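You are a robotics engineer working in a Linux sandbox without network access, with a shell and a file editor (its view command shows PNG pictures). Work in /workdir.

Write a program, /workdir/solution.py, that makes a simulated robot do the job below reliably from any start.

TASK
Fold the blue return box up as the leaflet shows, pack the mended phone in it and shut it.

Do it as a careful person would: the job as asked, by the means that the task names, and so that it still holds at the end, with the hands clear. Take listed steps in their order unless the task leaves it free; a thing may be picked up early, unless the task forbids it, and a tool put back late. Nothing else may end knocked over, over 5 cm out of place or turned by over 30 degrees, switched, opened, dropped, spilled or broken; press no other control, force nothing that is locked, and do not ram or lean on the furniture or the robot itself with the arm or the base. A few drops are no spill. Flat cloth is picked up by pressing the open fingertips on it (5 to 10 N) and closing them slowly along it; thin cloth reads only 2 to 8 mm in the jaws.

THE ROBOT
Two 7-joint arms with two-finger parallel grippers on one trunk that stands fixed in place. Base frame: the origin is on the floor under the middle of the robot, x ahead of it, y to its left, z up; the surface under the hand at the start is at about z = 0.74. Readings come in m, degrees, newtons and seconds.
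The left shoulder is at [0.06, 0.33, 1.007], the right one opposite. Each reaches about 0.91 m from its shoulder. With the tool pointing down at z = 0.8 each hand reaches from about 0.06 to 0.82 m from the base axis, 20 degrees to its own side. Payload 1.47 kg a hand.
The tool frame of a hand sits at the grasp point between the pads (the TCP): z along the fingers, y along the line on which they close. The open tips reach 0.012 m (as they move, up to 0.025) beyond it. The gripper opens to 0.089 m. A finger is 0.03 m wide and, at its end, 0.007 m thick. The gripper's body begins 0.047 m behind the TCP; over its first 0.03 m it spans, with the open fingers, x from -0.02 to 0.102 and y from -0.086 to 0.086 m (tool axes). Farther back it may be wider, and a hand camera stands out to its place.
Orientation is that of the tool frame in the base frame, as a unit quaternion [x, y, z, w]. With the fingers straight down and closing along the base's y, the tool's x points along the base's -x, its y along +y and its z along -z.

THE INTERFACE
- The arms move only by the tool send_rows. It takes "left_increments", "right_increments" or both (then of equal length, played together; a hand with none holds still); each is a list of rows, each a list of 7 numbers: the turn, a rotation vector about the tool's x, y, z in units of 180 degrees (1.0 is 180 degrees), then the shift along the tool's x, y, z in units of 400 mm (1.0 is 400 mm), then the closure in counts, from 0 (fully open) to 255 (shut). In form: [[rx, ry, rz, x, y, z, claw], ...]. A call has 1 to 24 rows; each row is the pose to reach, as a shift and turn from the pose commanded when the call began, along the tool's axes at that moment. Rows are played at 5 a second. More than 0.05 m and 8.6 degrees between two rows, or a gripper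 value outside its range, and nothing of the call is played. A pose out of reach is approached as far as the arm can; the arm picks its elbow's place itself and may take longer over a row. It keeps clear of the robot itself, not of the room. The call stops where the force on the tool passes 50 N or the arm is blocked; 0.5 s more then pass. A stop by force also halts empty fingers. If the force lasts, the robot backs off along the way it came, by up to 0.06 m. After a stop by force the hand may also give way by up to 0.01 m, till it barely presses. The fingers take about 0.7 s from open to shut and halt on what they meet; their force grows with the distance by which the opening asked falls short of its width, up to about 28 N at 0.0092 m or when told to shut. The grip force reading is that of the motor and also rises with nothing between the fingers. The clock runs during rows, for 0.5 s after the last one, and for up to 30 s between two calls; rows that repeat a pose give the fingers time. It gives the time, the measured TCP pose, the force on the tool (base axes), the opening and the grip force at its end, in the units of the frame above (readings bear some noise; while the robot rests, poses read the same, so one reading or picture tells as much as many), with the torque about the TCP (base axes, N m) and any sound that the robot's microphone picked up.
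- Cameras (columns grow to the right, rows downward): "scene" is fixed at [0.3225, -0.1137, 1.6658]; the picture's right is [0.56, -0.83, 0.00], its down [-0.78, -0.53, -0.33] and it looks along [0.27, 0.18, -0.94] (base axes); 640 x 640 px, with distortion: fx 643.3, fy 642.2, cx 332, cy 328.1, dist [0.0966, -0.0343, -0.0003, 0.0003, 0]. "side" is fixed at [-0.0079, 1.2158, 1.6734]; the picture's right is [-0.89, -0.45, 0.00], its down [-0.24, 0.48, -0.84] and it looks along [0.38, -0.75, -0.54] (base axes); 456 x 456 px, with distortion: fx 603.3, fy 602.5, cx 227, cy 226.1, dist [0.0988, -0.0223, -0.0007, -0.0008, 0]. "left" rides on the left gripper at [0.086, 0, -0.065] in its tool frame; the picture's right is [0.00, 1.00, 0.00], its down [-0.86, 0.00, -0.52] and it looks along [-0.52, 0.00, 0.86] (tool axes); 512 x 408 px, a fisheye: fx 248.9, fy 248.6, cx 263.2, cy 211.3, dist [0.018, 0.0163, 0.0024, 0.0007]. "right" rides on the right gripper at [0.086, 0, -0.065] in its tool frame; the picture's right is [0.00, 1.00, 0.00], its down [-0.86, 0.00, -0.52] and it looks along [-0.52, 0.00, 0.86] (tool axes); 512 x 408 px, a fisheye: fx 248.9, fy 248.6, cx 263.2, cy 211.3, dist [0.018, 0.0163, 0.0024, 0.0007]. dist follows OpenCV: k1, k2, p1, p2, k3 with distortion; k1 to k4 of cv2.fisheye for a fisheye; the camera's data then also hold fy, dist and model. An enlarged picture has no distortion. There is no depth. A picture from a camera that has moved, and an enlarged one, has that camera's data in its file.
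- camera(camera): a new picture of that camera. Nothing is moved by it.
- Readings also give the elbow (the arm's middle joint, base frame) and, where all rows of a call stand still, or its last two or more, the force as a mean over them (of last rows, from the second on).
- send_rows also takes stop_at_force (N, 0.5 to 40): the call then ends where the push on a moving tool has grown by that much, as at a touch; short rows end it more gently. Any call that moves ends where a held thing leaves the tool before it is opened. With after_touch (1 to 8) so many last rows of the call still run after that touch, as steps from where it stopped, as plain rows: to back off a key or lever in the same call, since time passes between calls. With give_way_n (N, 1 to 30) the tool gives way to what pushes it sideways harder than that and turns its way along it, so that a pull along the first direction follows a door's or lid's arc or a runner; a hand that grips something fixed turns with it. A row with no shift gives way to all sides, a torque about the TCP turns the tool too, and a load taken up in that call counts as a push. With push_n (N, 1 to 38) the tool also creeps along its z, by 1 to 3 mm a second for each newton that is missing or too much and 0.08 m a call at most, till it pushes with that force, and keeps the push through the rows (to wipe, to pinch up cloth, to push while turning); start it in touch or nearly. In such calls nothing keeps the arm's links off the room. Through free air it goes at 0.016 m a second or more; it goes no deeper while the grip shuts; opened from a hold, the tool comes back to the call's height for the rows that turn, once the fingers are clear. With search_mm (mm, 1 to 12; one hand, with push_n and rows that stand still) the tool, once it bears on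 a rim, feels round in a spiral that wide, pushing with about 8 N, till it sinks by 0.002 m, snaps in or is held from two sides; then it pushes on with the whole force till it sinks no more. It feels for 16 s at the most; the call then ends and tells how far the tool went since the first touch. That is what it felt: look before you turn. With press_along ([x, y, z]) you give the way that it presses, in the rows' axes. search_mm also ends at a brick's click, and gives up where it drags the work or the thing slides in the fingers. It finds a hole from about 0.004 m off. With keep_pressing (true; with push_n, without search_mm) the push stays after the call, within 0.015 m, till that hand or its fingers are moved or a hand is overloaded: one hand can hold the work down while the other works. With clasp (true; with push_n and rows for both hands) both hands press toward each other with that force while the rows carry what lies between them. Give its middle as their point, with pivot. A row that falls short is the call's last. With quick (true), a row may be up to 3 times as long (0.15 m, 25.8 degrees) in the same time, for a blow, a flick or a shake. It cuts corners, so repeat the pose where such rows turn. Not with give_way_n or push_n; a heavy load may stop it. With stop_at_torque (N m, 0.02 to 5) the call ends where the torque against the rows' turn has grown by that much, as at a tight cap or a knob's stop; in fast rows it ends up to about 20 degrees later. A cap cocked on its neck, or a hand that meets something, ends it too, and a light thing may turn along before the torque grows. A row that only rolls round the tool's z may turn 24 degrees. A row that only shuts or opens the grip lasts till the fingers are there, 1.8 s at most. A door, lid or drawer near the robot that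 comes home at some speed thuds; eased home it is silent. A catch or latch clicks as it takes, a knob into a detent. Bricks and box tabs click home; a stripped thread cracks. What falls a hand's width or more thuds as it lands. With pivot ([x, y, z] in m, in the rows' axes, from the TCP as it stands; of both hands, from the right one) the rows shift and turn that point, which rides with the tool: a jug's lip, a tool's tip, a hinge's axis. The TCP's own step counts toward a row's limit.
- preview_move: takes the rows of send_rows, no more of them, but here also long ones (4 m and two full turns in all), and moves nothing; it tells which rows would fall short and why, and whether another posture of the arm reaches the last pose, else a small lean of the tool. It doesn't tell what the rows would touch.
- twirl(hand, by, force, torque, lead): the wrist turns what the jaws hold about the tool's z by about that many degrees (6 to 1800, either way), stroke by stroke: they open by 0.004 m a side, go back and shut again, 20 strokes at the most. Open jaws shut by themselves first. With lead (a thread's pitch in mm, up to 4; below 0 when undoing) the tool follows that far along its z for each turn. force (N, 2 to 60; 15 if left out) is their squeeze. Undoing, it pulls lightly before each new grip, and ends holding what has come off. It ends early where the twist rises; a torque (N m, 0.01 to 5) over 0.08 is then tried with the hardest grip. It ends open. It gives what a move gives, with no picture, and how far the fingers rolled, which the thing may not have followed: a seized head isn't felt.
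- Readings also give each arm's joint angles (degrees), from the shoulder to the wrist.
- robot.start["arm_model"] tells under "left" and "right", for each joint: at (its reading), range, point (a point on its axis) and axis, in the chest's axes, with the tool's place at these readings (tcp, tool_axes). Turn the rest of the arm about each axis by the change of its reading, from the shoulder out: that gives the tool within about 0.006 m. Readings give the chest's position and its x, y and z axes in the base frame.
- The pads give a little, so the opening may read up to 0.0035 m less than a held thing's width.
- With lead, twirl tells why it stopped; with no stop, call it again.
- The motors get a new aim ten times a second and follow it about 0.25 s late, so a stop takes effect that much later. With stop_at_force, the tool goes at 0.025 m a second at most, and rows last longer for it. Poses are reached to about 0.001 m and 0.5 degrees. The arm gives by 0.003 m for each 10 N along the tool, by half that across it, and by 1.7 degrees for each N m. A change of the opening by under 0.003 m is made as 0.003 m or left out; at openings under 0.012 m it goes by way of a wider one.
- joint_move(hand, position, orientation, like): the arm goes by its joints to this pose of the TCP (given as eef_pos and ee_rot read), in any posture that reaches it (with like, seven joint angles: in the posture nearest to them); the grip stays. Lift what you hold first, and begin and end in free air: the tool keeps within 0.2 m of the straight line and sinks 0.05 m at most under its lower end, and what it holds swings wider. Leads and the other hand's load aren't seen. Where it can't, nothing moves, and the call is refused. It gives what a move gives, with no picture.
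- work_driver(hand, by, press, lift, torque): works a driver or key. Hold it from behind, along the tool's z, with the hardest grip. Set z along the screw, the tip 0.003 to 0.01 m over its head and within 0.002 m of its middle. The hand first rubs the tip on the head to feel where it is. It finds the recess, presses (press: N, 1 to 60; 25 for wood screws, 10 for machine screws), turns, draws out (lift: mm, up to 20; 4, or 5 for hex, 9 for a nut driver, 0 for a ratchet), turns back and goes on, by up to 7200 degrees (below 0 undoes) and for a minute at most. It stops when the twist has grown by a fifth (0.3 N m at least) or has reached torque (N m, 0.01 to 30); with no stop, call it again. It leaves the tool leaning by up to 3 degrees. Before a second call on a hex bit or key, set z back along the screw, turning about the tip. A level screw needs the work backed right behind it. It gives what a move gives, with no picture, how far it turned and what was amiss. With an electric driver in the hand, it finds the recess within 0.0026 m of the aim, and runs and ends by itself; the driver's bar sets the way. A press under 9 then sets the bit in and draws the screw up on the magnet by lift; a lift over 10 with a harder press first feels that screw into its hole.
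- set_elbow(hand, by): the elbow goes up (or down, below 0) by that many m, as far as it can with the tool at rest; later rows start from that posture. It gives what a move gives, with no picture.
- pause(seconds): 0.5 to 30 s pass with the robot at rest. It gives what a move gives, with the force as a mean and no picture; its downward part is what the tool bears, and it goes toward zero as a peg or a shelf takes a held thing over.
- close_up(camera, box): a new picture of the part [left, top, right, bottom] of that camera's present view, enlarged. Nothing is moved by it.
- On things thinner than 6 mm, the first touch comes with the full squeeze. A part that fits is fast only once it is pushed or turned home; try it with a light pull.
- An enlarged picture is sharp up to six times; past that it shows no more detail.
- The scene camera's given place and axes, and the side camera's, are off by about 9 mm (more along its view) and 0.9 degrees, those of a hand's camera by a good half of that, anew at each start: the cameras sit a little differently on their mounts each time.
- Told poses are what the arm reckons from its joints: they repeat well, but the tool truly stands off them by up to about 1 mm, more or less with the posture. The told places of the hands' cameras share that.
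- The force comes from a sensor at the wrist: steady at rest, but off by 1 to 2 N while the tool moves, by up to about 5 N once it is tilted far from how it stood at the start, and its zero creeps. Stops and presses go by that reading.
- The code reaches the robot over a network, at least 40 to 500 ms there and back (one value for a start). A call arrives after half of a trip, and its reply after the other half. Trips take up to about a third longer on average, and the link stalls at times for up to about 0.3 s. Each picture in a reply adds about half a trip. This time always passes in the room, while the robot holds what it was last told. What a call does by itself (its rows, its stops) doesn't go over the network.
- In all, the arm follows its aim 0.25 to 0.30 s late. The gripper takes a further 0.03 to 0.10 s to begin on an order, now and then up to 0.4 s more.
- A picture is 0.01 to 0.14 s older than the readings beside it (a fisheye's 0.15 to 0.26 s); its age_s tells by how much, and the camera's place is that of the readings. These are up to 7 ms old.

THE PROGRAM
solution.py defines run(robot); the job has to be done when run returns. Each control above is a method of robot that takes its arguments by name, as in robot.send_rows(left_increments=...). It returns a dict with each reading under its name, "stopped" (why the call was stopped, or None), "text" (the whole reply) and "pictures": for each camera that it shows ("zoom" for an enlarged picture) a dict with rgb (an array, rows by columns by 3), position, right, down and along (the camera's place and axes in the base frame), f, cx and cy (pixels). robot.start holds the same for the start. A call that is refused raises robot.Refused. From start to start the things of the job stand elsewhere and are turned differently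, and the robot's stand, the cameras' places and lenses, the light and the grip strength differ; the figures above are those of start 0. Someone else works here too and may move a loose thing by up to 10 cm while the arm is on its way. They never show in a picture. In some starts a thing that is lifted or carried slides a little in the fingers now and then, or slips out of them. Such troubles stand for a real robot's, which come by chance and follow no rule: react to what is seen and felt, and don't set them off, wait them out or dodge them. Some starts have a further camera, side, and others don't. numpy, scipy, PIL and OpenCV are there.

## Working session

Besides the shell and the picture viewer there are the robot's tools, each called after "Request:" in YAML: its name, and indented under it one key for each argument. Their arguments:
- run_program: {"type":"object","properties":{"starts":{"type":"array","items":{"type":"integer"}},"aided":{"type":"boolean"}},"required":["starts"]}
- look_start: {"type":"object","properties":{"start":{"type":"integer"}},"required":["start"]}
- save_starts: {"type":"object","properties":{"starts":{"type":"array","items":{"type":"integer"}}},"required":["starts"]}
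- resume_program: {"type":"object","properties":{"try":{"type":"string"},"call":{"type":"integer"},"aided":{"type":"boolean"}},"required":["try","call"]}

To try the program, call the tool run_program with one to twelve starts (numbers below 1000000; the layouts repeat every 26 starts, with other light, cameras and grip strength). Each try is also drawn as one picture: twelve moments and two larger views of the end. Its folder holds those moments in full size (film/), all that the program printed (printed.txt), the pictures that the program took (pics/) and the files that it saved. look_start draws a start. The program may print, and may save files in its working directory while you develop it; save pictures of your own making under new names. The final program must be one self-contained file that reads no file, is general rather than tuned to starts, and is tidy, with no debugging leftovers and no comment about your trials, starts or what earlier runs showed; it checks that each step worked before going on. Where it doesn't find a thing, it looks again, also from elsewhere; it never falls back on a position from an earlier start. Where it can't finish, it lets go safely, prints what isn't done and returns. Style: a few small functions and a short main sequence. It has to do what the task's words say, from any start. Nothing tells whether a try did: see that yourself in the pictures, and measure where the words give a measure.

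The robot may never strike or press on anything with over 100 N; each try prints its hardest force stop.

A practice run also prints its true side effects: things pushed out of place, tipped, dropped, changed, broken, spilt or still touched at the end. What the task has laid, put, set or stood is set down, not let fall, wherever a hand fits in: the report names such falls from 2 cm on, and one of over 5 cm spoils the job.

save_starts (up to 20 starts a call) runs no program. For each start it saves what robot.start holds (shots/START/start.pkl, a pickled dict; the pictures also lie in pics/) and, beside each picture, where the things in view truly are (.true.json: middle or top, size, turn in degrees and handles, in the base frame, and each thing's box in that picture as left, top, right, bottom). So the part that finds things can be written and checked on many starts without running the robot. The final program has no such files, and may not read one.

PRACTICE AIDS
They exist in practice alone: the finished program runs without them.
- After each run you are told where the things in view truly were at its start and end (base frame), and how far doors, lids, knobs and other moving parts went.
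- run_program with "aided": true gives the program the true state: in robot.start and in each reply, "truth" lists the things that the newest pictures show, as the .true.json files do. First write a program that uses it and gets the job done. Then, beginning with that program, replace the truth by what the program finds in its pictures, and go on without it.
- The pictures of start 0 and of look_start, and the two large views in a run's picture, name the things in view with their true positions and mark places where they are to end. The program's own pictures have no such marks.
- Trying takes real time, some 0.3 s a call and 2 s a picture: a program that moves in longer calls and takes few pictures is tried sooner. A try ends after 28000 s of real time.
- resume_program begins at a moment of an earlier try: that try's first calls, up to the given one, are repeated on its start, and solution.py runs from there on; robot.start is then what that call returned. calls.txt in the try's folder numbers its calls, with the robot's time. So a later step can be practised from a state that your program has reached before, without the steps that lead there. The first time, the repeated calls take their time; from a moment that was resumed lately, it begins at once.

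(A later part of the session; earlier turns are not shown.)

Request:
run_program:
  starts: [6]
  aided: true

```text
start 6: the program ran to its end; ended at 133 s after 85 calls; force stops 0; side effects: none; picture: runs/025_start6/film.png
truly, at the start (base frame, m): blue return box middle [0.458, 0.104, 0.741], turned -96.0 degrees; mended phone middle [0.56, -0.242, 0.748], turned 41.0 degrees; blue return box inside top [0.462, 0.104, 0.743], turned -96.0 degrees; blue return box left inner wall middle [0.475, 0.28, 0.741], turned to 0.0 degrees (shut 90.0, open 0.0); blue return box left wall top middle [0.473, 0.253, 0.741], turned to 0.0 degrees (shut 90.0, open 0.0); blue return box left outer wall middle [0.47, 0.226, 0.741], turned to 0.0 degrees (shut 90.0, open 0.0); blue return box left back ear middle [0.548, 0.215, 0.741], turned to 0.0 degrees (shut 90.0, open 0.0); blue return box right inner wall middle [0.44, -0.072, 0.741], turned to 0.0 degrees (shut 90.0, open 0.0); blue return box left front ear middle [0.391, 0.231, 0.741], turned to -0.0 degrees (shut 90.0, open 0.0); blue return box left lid wing middle [0.629, 0.192, 0.741], turned to 0.0 degrees (shut 90.0, open 0.0); blue return box right wall top middle [0.443, -0.045, 0.741], turned to 0.0 degrees (shut 90.0, open 0.0); blue return box right outer wall middle [0.445, -0.018, 0.741], turned to 0.0 degrees (shut 90.0, open 0.0); blue return box back wall middle [0.538, 0.096, 0.741], turned to -0.0 degrees (shut 90.0, open 0.0); blue return box right front ear middle [0.367, -0.007, 0.741], turned to -0.0 degrees (shut 90.0, open 0.0); blue return box right back ear middle [0.525, -0.022, 0.741], turned to 0.0 degrees (shut 90.0, open 0.0); blue return box front wall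 middle [0.378, 0.112, 0.741], turned to 0.0 degrees (shut 90.0, open 0.0)
truly, at the end (base frame, m): blue return box middle [0.506, 0.062, 0.742], turned -31.0 degrees; mended phone middle [0.56, -0.242, 0.748], turned 41.0 degrees; blue return box inside top [0.508, 0.066, 0.743], turned -31.0 degrees; blue return box right outer wall middle [0.611, -0.001, 0.742], turned to 0.0 degrees (shut 90.0, open 0.0); blue return box left wall top middle [0.378, 0.14, 0.742], turned to 0.1 degrees (shut 90.0, open 0.0); blue return box left outer wall middle [0.401, 0.126, 0.741], turned to -0.0 degrees (shut 90.0, open 0.0); blue return box left back ear middle [0.445, 0.192, 0.742], turned to 0.1 degrees (shut 90.0, open 0.0); blue return box right wall top middle [0.634, -0.015, 0.742], turned to 0.4 degrees (shut 90.0, open 0.0); blue return box left inner wall middle [0.355, 0.154, 0.742], turned to 0.0 degrees (shut 90.0, open 0.0); blue return box right back ear middle [0.649, 0.068, 0.742], turned to 0.1 degrees (shut 90.0, open 0.0); blue return box right inner wall middle [0.657, -0.029, 0.742], turned to 0.0 degrees (shut 90.0, open 0.0); blue return box right front ear middle [0.567, -0.067, 0.742], turned to 0.1 degrees (shut 90.0, open 0.0); blue return box left front ear middle [0.363, 0.057, 0.742], turned to 0.2 degrees (shut 90.0, open 0.0); blue return box back wall middle [0.548, 0.131, 0.742], turned to 0.0 degrees (shut 90.0, open 0.0); blue return box left lid wing middle [0.501, 0.254, 0.742], turned to 0.1 degrees (shut 90.0, open 0.0); blue return box front wall middle [0.464, -0.006, 0.742], turned to 0.2 degrees (shut 90.0, open 0.0)
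truly, parts that move: blue return box left inner wall turns from 90 (shut) to 0 (open) degrees: 0 at the start, 0 to 0 on the way, 0 at the end; blue return box left wall top turns from 90 (shut) to 0 (open) degrees: 0 at the start, 0 to 0.6 on the way, 0.1 at the end; blue return box left outer wall turns from 90 (shut) to 0 (open) degrees: 0 at the start, 0 to 0.1 on the way, -0 at the end; blue return box left back ear turns from 90 (shut) to 0 (open) degrees: 0 at the start, -0.1 to 0.1 on the way, 0.1 at the end; blue return box right inner wall turns from 90 (shut) to 0 (open) degrees: 0 at the start, 0 to 0 on the way, 0 at the end; blue return box left front ear turns from 90 (shut) to 0 (open) degrees: -0 at the start, -0 to 0.2 on the way, 0.2 at the end; blue return box left lid wing turns from 90 (shut) to 0 (open) degrees: 0 at the start, 0 to 0.1 on the way, 0.1 at the end; blue return box right wall top turns from 90 (shut) to 0 (open) degrees: 0 at the start, 0 to 0.4 on the way, 0.4 at the end
170 0 ['0.1@-0', '0.0@7', '0.0@14', '0.0@22']
170 27 ['1.7@0', '1.6@8', '1.5@15', '1.4@23']
0 0 ['3.0@1', '2.8@6', '2.4@13', '2.3@20']
0 27 ['4.8@1', '4.0@6', '3.3@12', '3.0@19']
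63s F=[array([-0.6,  3.4,  8.3])] from [460. 107.] -96.0 goal [475.  47.] -96.0 [470,76,-95,t0] 
70s F=[array([-1. , -1.4,  8.2])] from [470.  76.] -95.0 goal [470. 136.] -95.0 [473,101,-96,t0] 
79s F=[array([0.5, 1.9, 5.8])] from [473. 101.] -96.0 goal [473.  41.] -96.0 [473,75,-94,t0] 
92s F=[array([2.2, 2.2, 5.8]), array([-2.1, -1.7,  7.2])] from [473.  75.] -94.0 goal [492.7  34.6] -34.0 [494,54,-58,t0] 
105s F=[array([-3.1,  1.7,  7.8]), array([ 2.1, -1.2,  5.5])] from [494.  54.] -58.0 goal [492.4  99. ] -118.0 [493,88,-102,t0] 
119s F=[array([1.6, 0.6, 2.6]), array([-0.8, -1. ,  3.3])] from [493.  88.] -102.0 goal [506.9  45.2] -42.0 [500,69,-77,t0] 
133s F=[array([2.9, 2.2, 5.7]), array([-0.8, -0.5,  7.4])] from [500.  69.] -77.0 goal [500.  50.] 0 [506,62,-31,t0]
```

```bash
cd /workdir; ls; ls src dev; cat mk.sh; cat src/a_rig.py; cat src/z_dev.py
```

```text
__pycache__
dev
mk.sh
pics
runs
shots
solution.py
src
start0
dev:
all0.png
all1.png
all2.png
cam.py
d1.py
e1.py
e2.py
e3.py
e4.py
e5.py
e6.py
film.py
geo.py
ik.py
ik2.py
lib.py
mont.py
o1.py
ortho.png
p1.py
room.py
v.png
wall.py

src:
a_rig.py
z_dev.py
#!/bin/sh
cd /workdir; cat src/[a-y]_*.py src/z_dev.py "$@" > solution.py; python3 -m py_compile solution.py
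import cv2
import numpy as np
from scipy.spatial.transform import Rotation

TABLE = 740.0                      # all lengths are in mm, all angles in degrees
UP = np.array([0.0, 0.0, 1.0])
SIDE = {'left': 1, 'right': -1}
OTHER = {'left': 'right', 'right': 'left'}
WIDE = 88.8


class Trouble(Exception):
    """A step did not work and cannot be made good."""


def sin(a):
    return np.sin(np.radians(a))


def cos(a):
    return np.cos(np.radians(a))


def wrap(a, period=360):
    return (a + period / 2) % period - period / 2


def turn(axis, angle):
    return Rotation.from_rotvec(np.asarray(axis, float) * np.radians(angle)).as_matrix()


def pointing_down(heading):
    """Tool axes with the fingers down and the hand camera toward this heading."""
    return turn(UP, heading) @ np.diag([1.0, -1.0, -1.0])


def reach(width):
    """How far the fingertips stand beyond the TCP at this opening."""
    return np.interp(width, [0, 10, 20, 40, 60, 75, WIDE], [24.6, 25.1, 25.2, 24.1, 20.9, 16.8, 12.1])


def tips_at(point, axes, width):
    """The pose (TCP, axes, opening) with the middle of the fingertips at this point."""
    return np.asarray(point, float) - axes[:, 2] * reach(width), axes, width


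class Rig:
    """The two arms, driven by absolute poses."""

    def __init__(self, robot):
        self.robot, self.aim = robot, {}
        self.note(robot.start)
        for hand in SIDE:
            self.aim[hand] = (*self.pose(hand), self.width(hand) * (self.width(hand) > 2))

    def note(self, reply):
        self.read = reply
        return reply

    def pose(self, hand):
        return 1000 * np.array(self.read[hand + '_eef_pos']), Rotation.from_quat(self.read[hand + '_ee_rot']).as_matrix()

    def width(self, hand):
        return 1000 * self.read[hand + '_gripper_width']

    def force(self, hand):
        return np.array(self.read[hand + '_ft_force'])

    def tips(self, hand):
        point, axes = self.pose(hand)
        return point + axes[:, 2] * reach(self.width(hand))

    def settle(self, hand):
        self.aim[hand] = (*self.pose(hand), self.aim[hand][2])

    def steps(self, hand, way, step, swing):
        out, (p0, r0, w0) = [], self.aim[hand]
        for p, r, w in way:
            spin = Rotation.from_matrix(r0.T @ r).as_rotvec()
            n = int(max(np.linalg.norm(p - p0) / step, np.degrees(np.linalg.norm(spin)) / swing, abs(w - w0) / 25)) + 1
            out += [(p0 + (p - p0) * k, r0 @ Rotation.from_rotvec(spin * k).as_matrix(), w0 + (w - w0) * k)
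                    for k in np.arange(1, n + 1) / n]
            p0, r0, w0 = p, r, w
        return out

    def rows(self, hand, poses):
        p0, r0, _ = self.aim[hand]
        return [[*(Rotation.from_matrix(r0.T @ r).as_rotvec() / np.pi).tolist(), *(r0.T @ (p - p0) / 400).tolist(),
                 float(np.clip(255 * (1 - w / WIDE), 0, 255))] for p, r, w in poses]

    def move(self, ways, step=35, swing=8, **options):
        """Run each hand through its poses; gives the reason if the move was stopped."""
        runs = {hand: self.steps(hand, way, step, swing) for hand, way in ways.items()}
        count = max(map(len, runs.values()))
        runs = {hand: run + run[-1:] * (count - len(run)) for hand, run in runs.items()}
        for first in range(0, count, 24):
            part = {hand: run[first:first + 24] for hand, run in runs.items()}
            if 'push_n' in options:
                options['press_along'] = (self.aim[next(iter(ways))][1].T @ -UP).tolist()
            self.note(self.robot.send_rows(**{h + '_increments': self.rows(h, p) for h, p in part.items()}, **options))
            for hand in part:
                self.aim[hand] = part[hand][-1]
                if self.read['stopped'] or 'push_n' in options:
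                    self.settle(hand)
            if self.read['stopped']:
                break
        return self.read['stopped']

    def go(self, hand, *way, **options):
        return self.move({hand: way}, **options)

    def shifted(self, hand, by, width=None):
        point, axes, opening = self.aim[hand]
        return point + by, axes, opening if width is None else width

    def press(self, hand, force, depth=25):
        """Go straight down till the fingertips touch, then keep pressing."""
        self.go(hand, self.shifted(hand, -UP * depth), step=4, stop_at_force=3)
        self.go(hand, *[self.aim[hand]] * 5, push_n=force, keep_pressing=True)

    def rise(self, hand, by):
        goal = self.shifted(hand, UP * by)
        if self.go(hand, goal, step=20):
            self.go(hand, goal, step=20)

    def heading(self, hand):
        """Where the hand camera points, counted along the wrist's free range."""
        axes = self.aim[hand][1]
        upright = Rotation.align_vectors([-UP], [axes[:, 2]])[0].apply(axes[:, 0])
        middle = -20 * SIDE[hand]
        return middle + wrap(np.degrees(np.arctan2(upright[1], upright[0])) - middle)

    def swing(self, hand, point, heading, width):
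        """Poses that take the fingertips to a point while the wrist turns to a heading."""
        start, begin = self.aim[hand][0], self.heading(hand)
        goal = tips_at(point, pointing_down(heading), width)[0]
        n = int(abs(heading - begin) / 45) + 1
        return [(start + (goal - start) * k, pointing_down(begin + (heading - begin) * k), width)
                for k in np.arange(1, n + 1) / n]


class Box:
    """The box's frame: the middle of its floor on the table, x along its length, y toward the lid."""

    def __init__(self, x, y, yaw):
        self.centre, self.yaw, self.axes = np.array([x, y, TABLE]), yaw, turn(UP, yaw)

    def at(self, points):
        return self.centre + np.asarray(points, float) @ self.axes.T

    def local(self, points):
        return (np.asarray(points, float) - self.centre) @ self.axes


class Lane:
    """One hand's view of a box that lies about square to the robot.

    s runs from the box's middle out to the hand's own side, v away from the robot and z up."""

    def __init__(self, box, hand, v=0):
        self.box, self.hand, self.v = box, hand, v
        self.skew = wrap(box.yaw, 90)
        self.ahead = turn(UP, self.skew)[:, 0]
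        self.out = SIDE[hand] * turn(UP, self.skew)[:, 1]

    def pose(self, s, z, lean=0, width=0, pad=0, v=None, pitch=0):
        """Fingertips at (s, z), the tool leaning outward; pad +1 or -1 puts the outer or inner pad there."""
        axes = turn(np.cross(UP, self.ahead), pitch) @ turn(np.cross(UP, self.out), lean) @ pointing_down(self.skew)
        across = -axes[:, 1] * SIDE[self.hand]
        point = self.box.centre + self.out * s + self.ahead * (self.v if v is None else v) + UP * z
        return tips_at(point - across * pad * width / 2, axes, width)

    def where(self, rig, pad=0):
        """(s, z) of the fingertips as measured."""
        point = rig.tips(self.hand) - rig.pose(self.hand)[1][:, 1] * SIDE[self.hand] * pad * rig.width(self.hand) / 2
        return (point - self.box.centre) @ self.out, point[2] - TABLE


def park(rig, hand):
    """Bring a hand to its own side, high up, with the elbow up and the wrist in mid range."""
    point, axes, _ = tips_at([450, 230 * SIDE[hand], TABLE + 230], pointing_down(0), 0)
    like = np.array([-35, -10, 10, 125, 0, 65, -20]) * [SIDE[hand], 1, SIDE[hand], 1, 1, 1, SIDE[hand]]
    rig.note(rig.robot.joint_move(hand=hand, position=(point / 1000).tolist(), like=like.tolist(),
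                                  orientation=Rotation.from_matrix(axes).as_quat().tolist()))
    rig.settle(hand)


# ---- dev helpers
np.set_printoptions(suppress=True, precision=1, linewidth=160)
TRUTH = {}
_note = Rig.note
def _noted(self, reply):
    for t in reply.get('truth', []) or []:
        TRUTH[t['name'].replace('blue return box ', '')] = t
    if reply.get('stopped') and 'as much as was asked' not in reply['stopped']:
        print('  STOP', reply['stopped'][:100])
    if reply.get('sound') or reply.get('sounds'): print('  SOUND', reply.get('sound') or reply.get('sounds'))
    return _note(self, reply)
Rig.note = _noted
def true_box():
    t = TRUTH['blue return box']; b = Box(t['centre'][0] * 1000, t['centre'][1] * 1000, t['yaw'])
    if t['tilt'] > 1 and 'back wall' in TRUTH:
        p = np.array(TRUTH['back wall']['pivot']) * 1000 - b.axes @ [0, 56.4, 0]; b = Box(p[0], p[1], t['yaw'])
    return b
def angles(keys=None):
    A = {''.join(w[0] for w in k.split()): t['now'] for k, t in TRUTH.items() if 'now' in t}
    return ' '.join(f'{k}={A[k]:.0f}' for k in (keys.split() if keys else sorted(A)) if k in A)
def log(rig, tag, lane=None, keys=None, pad=0):
    t = TRUTH.get('blue return box'); s = f"{rig.read['time']:.0f}s {tag}"
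    if lane:
        f = rig.force(lane.hand); a, z = lane.where(rig, pad)
        s += f" s={a:.1f} z={z:.1f} w={rig.width(lane.hand):.0f} F=({f @ lane.out:.1f},{f @ lane.ahead:.1f},{f[2]:.1f}) el={np.round(np.array(rig.read[lane.hand + '_elbow'])[1:] * 100).astype(int)}"
    if t: s += f" [{t['centre'][0] * 1000:.0f},{t['centre'][1] * 1000:.0f},{t['yaw']:.0f},t{t['tilt']}]"
    print(s, angles(keys))
def _project(pic, P):
    d = np.asarray(P, float) / 1000 - pic['position']; X, Y, Z = d @ pic['right'], d @ pic['down'], d @ pic['along']
    if pic.get('model') == 'fisheye':
        r = np.hypot(X, Y); s = np.arctan2(r, Z) / max(r, 1e-9)
    else: s = 1 / Z
    return pic['f'] * X * s + pic['cx'], pic['f'] * Y * s + pic['cy']
def snap(rig, cam, P, half=60):
    pic = rig.robot.camera(camera=cam)['pictures'][cam]; H, W = pic['rgb'].shape[:2]
    u, v = _project(pic, P); u = np.clip(u, half, W - half); v = np.clip(v, half, H - half)
    rig.robot.close_up(camera=cam, box=[int(u - half), int(v - half), int(u + half), int(v + half)])
```

```bash
cd /workdir; cat dev/p1.py; cat dev/d1.py; cat dev/cam.py; cat dev/film.py; cat dev/mont.py
```

```text
def drag(rig, hand, box, grip, goal):
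    """Slide and turn the box to the goal with two fingertips pressed on it."""
    by = wrap(goal.yaw - box.yaw); rest = -180 * SIDE[hand]
    begin = rest if by * SIDE[hand] > 0 else rest - by
    rig.go(hand, *rig.swing(hand, box.at((*grip, 120)), begin, 50))
    rig.go(hand, tips_at(box.at((*grip, 14)), pointing_down(begin), 50), step=25)
    rig.press(hand, 10)
    z = rig.tips(hand)[2] - TABLE; mid = np.array([0, 45, 0]); way = []
    for k in np.linspace(0, 1, 12)[1:]:
        now = Box(0, 0, box.yaw + by * k)
        shift = box.at(mid) * (1 - k) + goal.at(mid) * k - now.at(mid)
        way.append(tips_at(now.at((*grip, z)) + shift, pointing_down(begin + by * k), 50))
    rig.go(hand, *way, step=15, swing=6, push_n=10)
    rig.rise(hand, 60)

def catch_edge(rig, lane, edge, force):
    h = lane.hand; P = lambda s, z: lane.pose(s, z, 9, 30, 1)
    rig.go(h, P(edge + 8, 40), P(edge + 8, 10), step=25); rig.go(h, *[rig.aim[h]] * 2); zero = rig.force(h)
    rig.go(h, P(edge + 8, -6), step=3, stop_at_force=2)
    s, z = edge - 3, lane.where(rig, 1)[1]
    for _ in range(10):
        rig.go(h, *[P(s, z)] * 3, step=4)
        f = rig.force(h) - zero; n = f @ lane.out
        if n > force - 1 + 0.5 * max(f[2], 0): break
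        s -= np.clip((force - n) * 0.7, 1, 3.5); z += np.clip((f[2] - 0.5) * 0.4, -0.3, 1)
    return s, z

def run(robot):
    rig = Rig(robot); K = 'fw bw l tf'
    box = true_box()
    drag(rig, 'left', box, (-150, 0), Box(520, 50, 0)); log(rig, 'dragged', None, K)
    box = true_box(); L, R = Lane(box, 'left', -32), Lane(box, 'right', -32)
    rig.move({'left': rig.swing('left', box.at((-32, 90, 70)), -180, 0), 'right': [R.pose(135, 90, 9, 30, 1)]})
    log(rig, 'ready', R, K); rig.note(robot.set_elbow(hand='right', by=0.1)); log(rig, 'elbow', R, K)
    rig.go('left', L.pose(85, 14, 15), step=25); rig.press('left', 25); log(rig, 'hold', L, K)
    s, z = catch_edge(rig, R, 104.5, 6); log(rig, 'caught', R, K, 1)
    rig.go('right', *[R.pose(s - 160 * (1 - cos(a)) - a * 0.03, z + 160 * sin(a), 9 + a * 0.6, 30, 1) for a in range(2, 47, 2)], step=8); log(rig, 'lifted', R, K, 1)
    rig.go('right', R.pose(100, 125, 35, 30, 1), step=15); log(rig, 'away', R, K); rig.note(robot.set_elbow(hand='right', by=0.1)); log(rig, 'elbow', R, K)
    rig.go('right', R.pose(135, 60, 35), R.pose(125, 7, 35), step=15); log(rig, 'free', R, K)
    rig.go('right', R.pose(95, 7, 35), step=8); log(rig, 'prop', R, K)
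    rig.rise('left', 30); log(rig, 'left up', R, K)
    rig.go('left', L.pose(15, 45, 27), L.pose(15, 25, 27), step=20)
    rig.go('left', *[rig.aim['left']] * 8, push_n=15); rig.go('left', *[rig.aim['left']] * 5, push_n=30, keep_pressing=True); log(rig, 'hold', L, K); log(rig, 'prop', R, K)
    for s, z in ((92, 18), (82, 26), (70, 32), (58, 34), (46, 32), (36, 26), (29, 18), (26, 13), (25, 10)):
        rig.go('right', R.pose(s, z, 35), step=4); log(rig, 'push', R, K)
    rig.go('right', *[rig.aim['right']] * 5, push_n=25, keep_pressing=True); log(rig, 'press', R, K)
    rig.go('left', L.pose(15, 15, 25), L.pose(45, 40, 25), step=10); log(rig, 'left off', R, K)
    rig.go('left', L.pose(200, 90, 30), L.pose(290, 70, 30), L.pose(280, 8, 30)); log(rig, 'behind', L, K)
    for a, r, lean in ((2, 190, 35), (20, 188, 35), (45, 184, 35), (68, 182, 35), (90, 175, 35), (100, 150, 35), (110, 135, 30), (120, 130, 25), (128, 130, 20), (135, 130, 15)):
        rig.go('left', L.pose(56.4 + r * cos(a) + 8 * sin(a), 1.5 + r * sin(a), lean), step=12); log(rig, f'lid {a}', L, K)
    snap(rig, 'side', box.at((0, 0, 60)), 110)
    rig.go('left', L.pose(60, 190, 25), L.pose(190, 220, 20), step=25); log(rig, 'off', L, K)
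    rig.go('right', R.pose(40, 35, 35), R.pose(65, 45, 35), R.pose(110, 70, 20), R.pose(150, 150, 0), step=15); log(rig, 'off', R, K)

def carried(box, goal, point, n=10):
    by = wrap(goal.yaw - box.yaw); mid = np.array([0, 45, 0]); out = []
    for k in np.linspace(0, 1, n + 1)[1:]:
        now = Box(0, 0, box.yaw + by * k)
        out.append((now.at(point) + box.at(mid) * (1 - k) + goal.at(mid) * k - now.at(mid), by * k))
    return out
def drag(rig, grips, box, goal, w, depth, heading, step=15, pitch=0):
    O = lambda a: pointing_down(heading + a) @ turn([0, 1, 0], pitch)
    rig.move({h: rig.swing(h, box.at((*g, 60)), heading, w) for h, g in grips.items()})
    rig.move({h: [tips_at(box.at((*g, 14 + abs(pitch) * .25)), O(0), w)] for h, g in grips.items()}, step=25)
    Z = {}
    for h in grips: rig.go(h, rig.shifted(h, -UP * 20), step=4, stop_at_force=2); Z[h] = rig.tips(h)[2] - TABLE - depth
    rig.move({h: [tips_at(box.at((*g, Z[h])), O(0), w)] * 2 for h, g in grips.items()})
    ways = {h: [tips_at(p, O(a), w) for p, a in carried(box, goal, (*g, Z[h]), 5)] for h, g in grips.items()}
    rig.move(ways, step=step, swing=8)
    F = [rig.force(h) for h in grips]
    for h in grips: rig.rise(h, 40)
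    log(rig, f'F={F} from {box.centre[:2]} {box.yaw} goal {goal.centre[:2]} {goal.yaw}', None, 'x')
def about(box, by, dx=0, dy=0):
    c = box.at((0, 45, 0)); n = Box(0, 0, box.yaw + by); p = c - n.at((0, 45, 0)); return Box(p[0] + dx, p[1] + dy, box.yaw + by)
def run(robot):
    rig = Rig(robot)
    for h in SIDE: park(rig, h)
    b = true_box(); R = Lane(b, 'right', 0)
    for s, v in ((170, 130), (0, 0)):
      for lean in (0, 27):
        rig.go('right', R.pose(s, 40, lean, v=v)); rig.go('right', R.pose(s, 12, lean, v=v)); rig.go('right', R.pose(s, -5, lean, v=v), step=3, stop_at_force=2); out = []
        for i in range(4):
            out.append(f"{R.where(rig)[1]:.1f}@{rig.force('right')[2]:.0f}"); rig.go('right', *[rig.shifted('right', -UP * 4)] * 3)
        print(s, lean, out); rig.rise('right', 40)
    park(rig, 'right')
    b = true_box(); drag(rig, {'left': (0, 0)}, b, about(b, 0, 15, -60), 0, 2.5, 0)
    b = true_box(); drag(rig, {'left': (0, 0)}, b, about(b, 0, 0, 60), 0, 2.5, 0, pitch=12)
    b = true_box(); drag(rig, {'left': (0, 0)}, b, about(b, 0, 0, -60), 70, 2.5, 0, step=30)
    b = true_box(); g = lambda a: b.local(b.at((0, 45, 0)) + 125 * np.array([cos(a), sin(a), 0]))[:2]
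    drag(rig, {'left': g(60), 'right': g(-120)}, b, about(b, 60), 0, 2.5, 0)
    b = true_box(); drag(rig, {'left': g(120), 'right': g(-60)}, b, about(b, -60), 0, 2.5, 0, pitch=12)
    b = true_box(); drag(rig, {'left': g(60), 'right': g(-120)}, b, about(b, 60), 0, 1, 0, step=30)
    b = true_box(); drag(rig, {'left': g(65), 'right': g(-115)}, b, Box(500, 50, 0), 0, 2.5, 0)
import numpy as np, cv2, json
def project(pic, P):
    P=np.asarray(P,float); d=P-np.asarray(pic['position'])
    X=d@np.asarray(pic['right']);Y=d@np.asarray(pic['down']);Z=d@np.asarray(pic['along'])
    f=pic['f'];fy=pic.get('fy',f);k=pic.get('dist')
    if pic.get('model')=='fisheye':
        r=np.hypot(X,Y);t=np.arctan2(r,Z);t2=t*t
        s=t*(1+t2*(k[0]+t2*(k[1]+t2*(k[2]+t2*k[3]))))/np.maximum(r,1e-9);x=X*s;y=Y*s
    else:
        x=X/Z;y=Y/Z
        if k is not None:
            r2=x*x+y*y;s=1+r2*(k[0]+r2*(k[1]+r2*k[4]))
            x,y=x*s+2*k[2]*x*y+k[3]*(r2+2*x*x),y*s+k[2]*(r2+2*y*y)+2*k[3]*x*y
    return np.stack([f*x+pic['cx'],fy*y+pic['cy']],-1)
def load(path):
    p=json.load(open(path.replace('.png','.json')));p['rgb']=cv2.imread(path)[...,::-1];return p
def ortho(pic,c,yaw,xr,yr,res,z=0.743):
    xs=np.arange(xr[0],xr[1],res);ys=np.arange(yr[1],yr[0],-res)
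    X,Y=np.meshgrid(xs,ys);a=np.radians(yaw)
    P=np.stack([c[0]+X*np.cos(a)-Y*np.sin(a),c[1]+X*np.sin(a)+Y*np.cos(a),np.full_like(X,z)],-1)
    uv=project(pic,P).astype(np.float32)
    return cv2.remap(np.ascontiguousarray(pic['rgb']),uv[...,0],uv[...,1],cv2.INTER_CUBIC)
import sys,glob,cv2,numpy as np
d=sorted(glob.glob(f'/workdir/runs/{sys.argv[1]}*'))[-1]
F=sorted(glob.glob(d+'/film/*.png')); idx=eval(sys.argv[2]) if len(sys.argv)>2 else range(len(F))
I=[]
for k in idx:
    i=cv2.imread(F[k]); i=i[:,120:520] if i.shape[1]==640 and i.shape[0]==400 else cv2.resize(i,(400,400)); i=i.copy(); cv2.putText(i,F[k].split('/')[-1][:-4],(4,16),0,0.5,(0,0,255),1); I.append(i)
c=min(4,len(I))
while len(I)%c: I.append(np.zeros_like(I[0]))
cv2.imwrite('/workdir/dev/v.png',np.vstack([np.hstack(I[i:i+c]) for i in range(0,len(I),c)]))
import sys,glob,cv2,numpy as np
# mont.py rundir pattern cols size
d=sorted(glob.glob(f'/workdir/runs/{sys.argv[1]}*'))[-1]; pat=sys.argv[2] if len(sys.argv)>2 else '*zoom'
cols=int(sys.argv[3]) if len(sys.argv)>3 else 2; sz=int(sys.argv[4]) if len(sys.argv)>4 else 500
F=sorted(glob.glob(f'{d}/pics/{pat}.png'))
if len(sys.argv)>5: F=eval('F['+sys.argv[5]+']')
I=[]
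for f in F:
    i=cv2.imread(f); s=sz/max(i.shape[:2]); i=cv2.resize(i,None,fx=s,fy=s,interpolation=cv2.INTER_AREA); o=np.zeros((sz,sz,3),np.uint8); o[:i.shape[0],:i.shape[1]]=(255*(i/255.)**0.7).astype(np.uint8)[:sz,:sz]
    cv2.putText(o,f.split('/')[-1][:-4],(4,16),0,0.5,(0,0,255),1); I.append(o)
while len(I)%cols: I.append(np.zeros_like(I[0]))
cv2.imwrite('/workdir/dev/v.png',np.vstack([np.hstack(I[i:i+cols]) for i in range(0,len(I),cols)]))
```

View /workdir/start0/pics/000_scene.png

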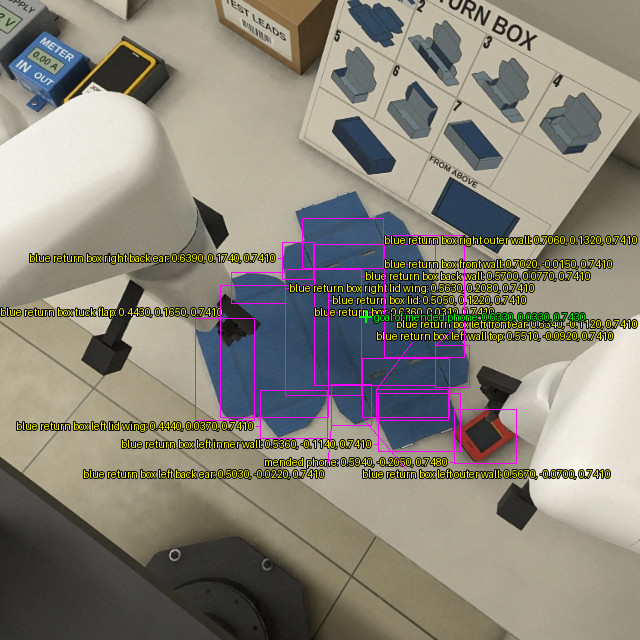

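View /workdir/dev/ortho.png

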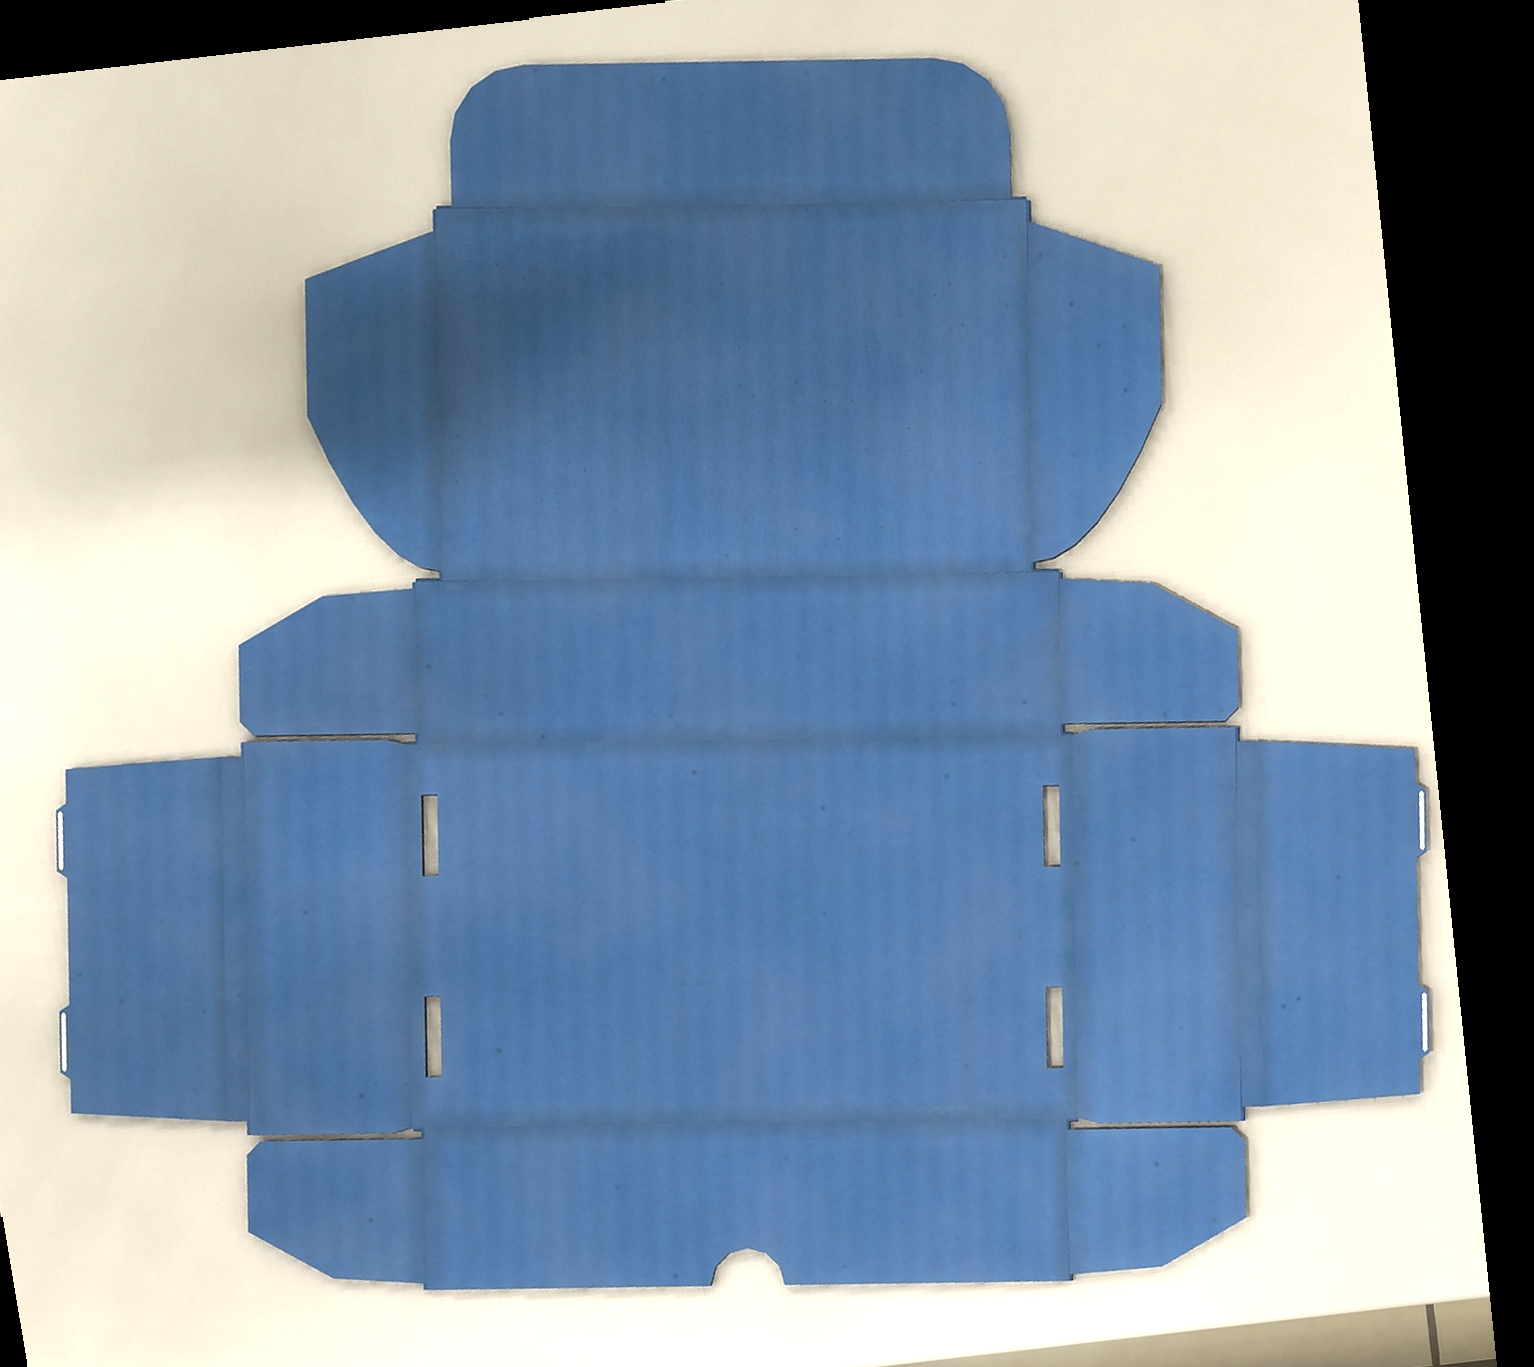

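```bash
cd /workdir; ls runs; cat shots/0/pics/*scene*.true.json | head -c 5000; nproc
```

```text
003_start13
004_start6
005_start6
006_start6
007_start6
008_start6
009_start6
010_start6
011_start6
012_start6
013_start6
014_start6
015_start6
016_start6
017_start6
018_start6
019_start6
020_start6
021_start6
022_start6
023_start6
024_start6
025_start6
{"time_s": 0.0, "things": [{"name": "blue return box", "centre": [0.636, 0.031, 0.741], "size": [0.196, 0.113, 0.003], "yaw": 55.0, "tilt": 0, "foot_top_z": [0.74, 0.743], "box": [314, 244, 435, 385]}, {"name": "mended phone", "centre": [0.594, -0.205, 0.748], "size": [0.05, 0.118, 0.017], "yaw": 69.0, "tilt": 0, "foot_top_z": [0.74, 0.757], "box": [454, 409, 516, 463]}, {"name": "blue return box inside", "top": [0.633, 0.033, 0.743], "size": [0.152, 0.086], "yaw": 55.0}, {"name": "blue return box left inner wall", "centre": [0.536, -0.114, 0.741], "handles": [[0.527, -0.127, 0.741]], "moves": "turns", "axis": [-0.82, 0.57, 0.0], "pivot": [0.549, -0.095, 0.741], "now": 0.0, "shut_open": [90.0, 0.0], "box": [378, 393, 460, 451]}, {"name": "blue return box left wall top", "centre": [0.551, -0.092, 0.741], "moves": "turns", "axis": [-0.82, 0.57, 0.0], "pivot": [0.553, -0.089, 0.741], "now": 0.0, "shut_open": [90.0, 0.0], "box": [376, 389, 448, 420]}, {"name": "blue return box left front ear", "centre": [0.634, -0.112, 0.741], "handles": [[0.619, -0.126, 0.741]], "moves": "turns", "axis": [-0.82, 0.57, 0.0], "pivot": [0.649, -0.093, 0.741], "now": -0.0, "shut_open": [90.0, 0.0], "box": [435, 345, 469, 387]}, {"name": "blue return box left outer wall", "centre": [0.567, -0.07, 0.741], "moves": "turns", "axis": [-0.82, 0.57, 0.0], "pivot": [0.58, -0.05, 0.741], "now": 0.0, "shut_open": [90.0, 0.0], "box": [362, 358, 449, 417]}, {"name":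 "blue return box tuck flap", "centre": [0.443, 0.165, 0.741], "handles": [[0.433, 0.172, 0.741]], "moves": "turns", "axis": [0.57, 0.82, 0.0], "pivot": [0.46, 0.153, 0.741], "now": -0.0, "shut_open": [90.0, 0.0], "box": [195, 318, 254, 420]}, {"name": "blue return box lid", "centre": [0.505, 0.122, 0.741], "moves": "turns", "axis": [0.57, 0.82, 0.0], "pivot": [0.55, 0.09, 0.741], "now": -0.0, "shut_open": [90.0, 0.0], "box": [220, 285, 328, 417]}, {"name": "blue return box left back ear", "centre": [0.503, -0.022, 0.741], "handles": [[0.495, -0.041, 0.741]], "moves": "turns", "axis": [-0.82, 0.57, 0.0], "pivot": [0.516, -0.001, 0.741], "now": 0.0, "shut_open": [90.0, 0.0], "box": [331, 384, 371, 425]}, {"name": "blue return box left lid wing", "centre": [0.444, 0.037, 0.741], "handles": [[0.426, 0.033, 0.741]], "moves": "turns", "axis": [-0.82, 0.57, 0.0], "pivot": [0.457, 0.049, 0.741], "now": 0.0, "shut_open": [90.0, 0.0], "box": [260, 390, 327, 438]}, {"name": "blue return box right lid wing", "centre": [0.563, 0.208, 0.741], "handles": [[0.56, 0.227, 0.741]], "moves": "turns", "axis": [0.82, -0.57, 0.0], "pivot": [0.556, 0.192, 0.741], "now": 0.0, "shut_open": [90.0, 0.0], "box": [231, 272, 285, 303]}, {"name": "blue return box back wall", "centre": [0.57, 0.077, 0.741], "moves": "turns", "axis": [0.57, 0.82, 0.0], "pivot": [0.59, 0.063, 0.741], "now": -0.0, "shut_open": [90.0, 0.0], "box": [285, 269, 361, 395]}, {"name": "blue return box front wall", "centre": [0.702, -0.015, 0.741], "moves": "turns", "axis": [-0.57, -0.82, 0.0], "pivot": [0.683, -0.001, 0.741], "now": 0.0, "shut_open": [90.0, 0.0], "box": [384, 235, 464, 357]}, {"name": "blue return box right back ear", "centre": [0.639, 0.174, 0.741], "handles": [[0.654, 0.189, 0.741]], "moves": "turns", "axis":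 [0.82, -0.57, 0.0], "pivot": [0.623, 0.155, 0.741], "now": 0.0, "shut_open": [90.0, 0.0], "box": [282, 242, 313, 279]}, {"name": "blue return box right outer wall", "centre": [0.706, 0.132, 0.741], "moves": "turns", "axis": [0.82, -0.57, 0.0], "pivot": [0.692, 0.112, 0.741], "now": 0.0, "shut_open": [90.0, 0.0], "box": [302, 218, 383, 268]}]}2
```

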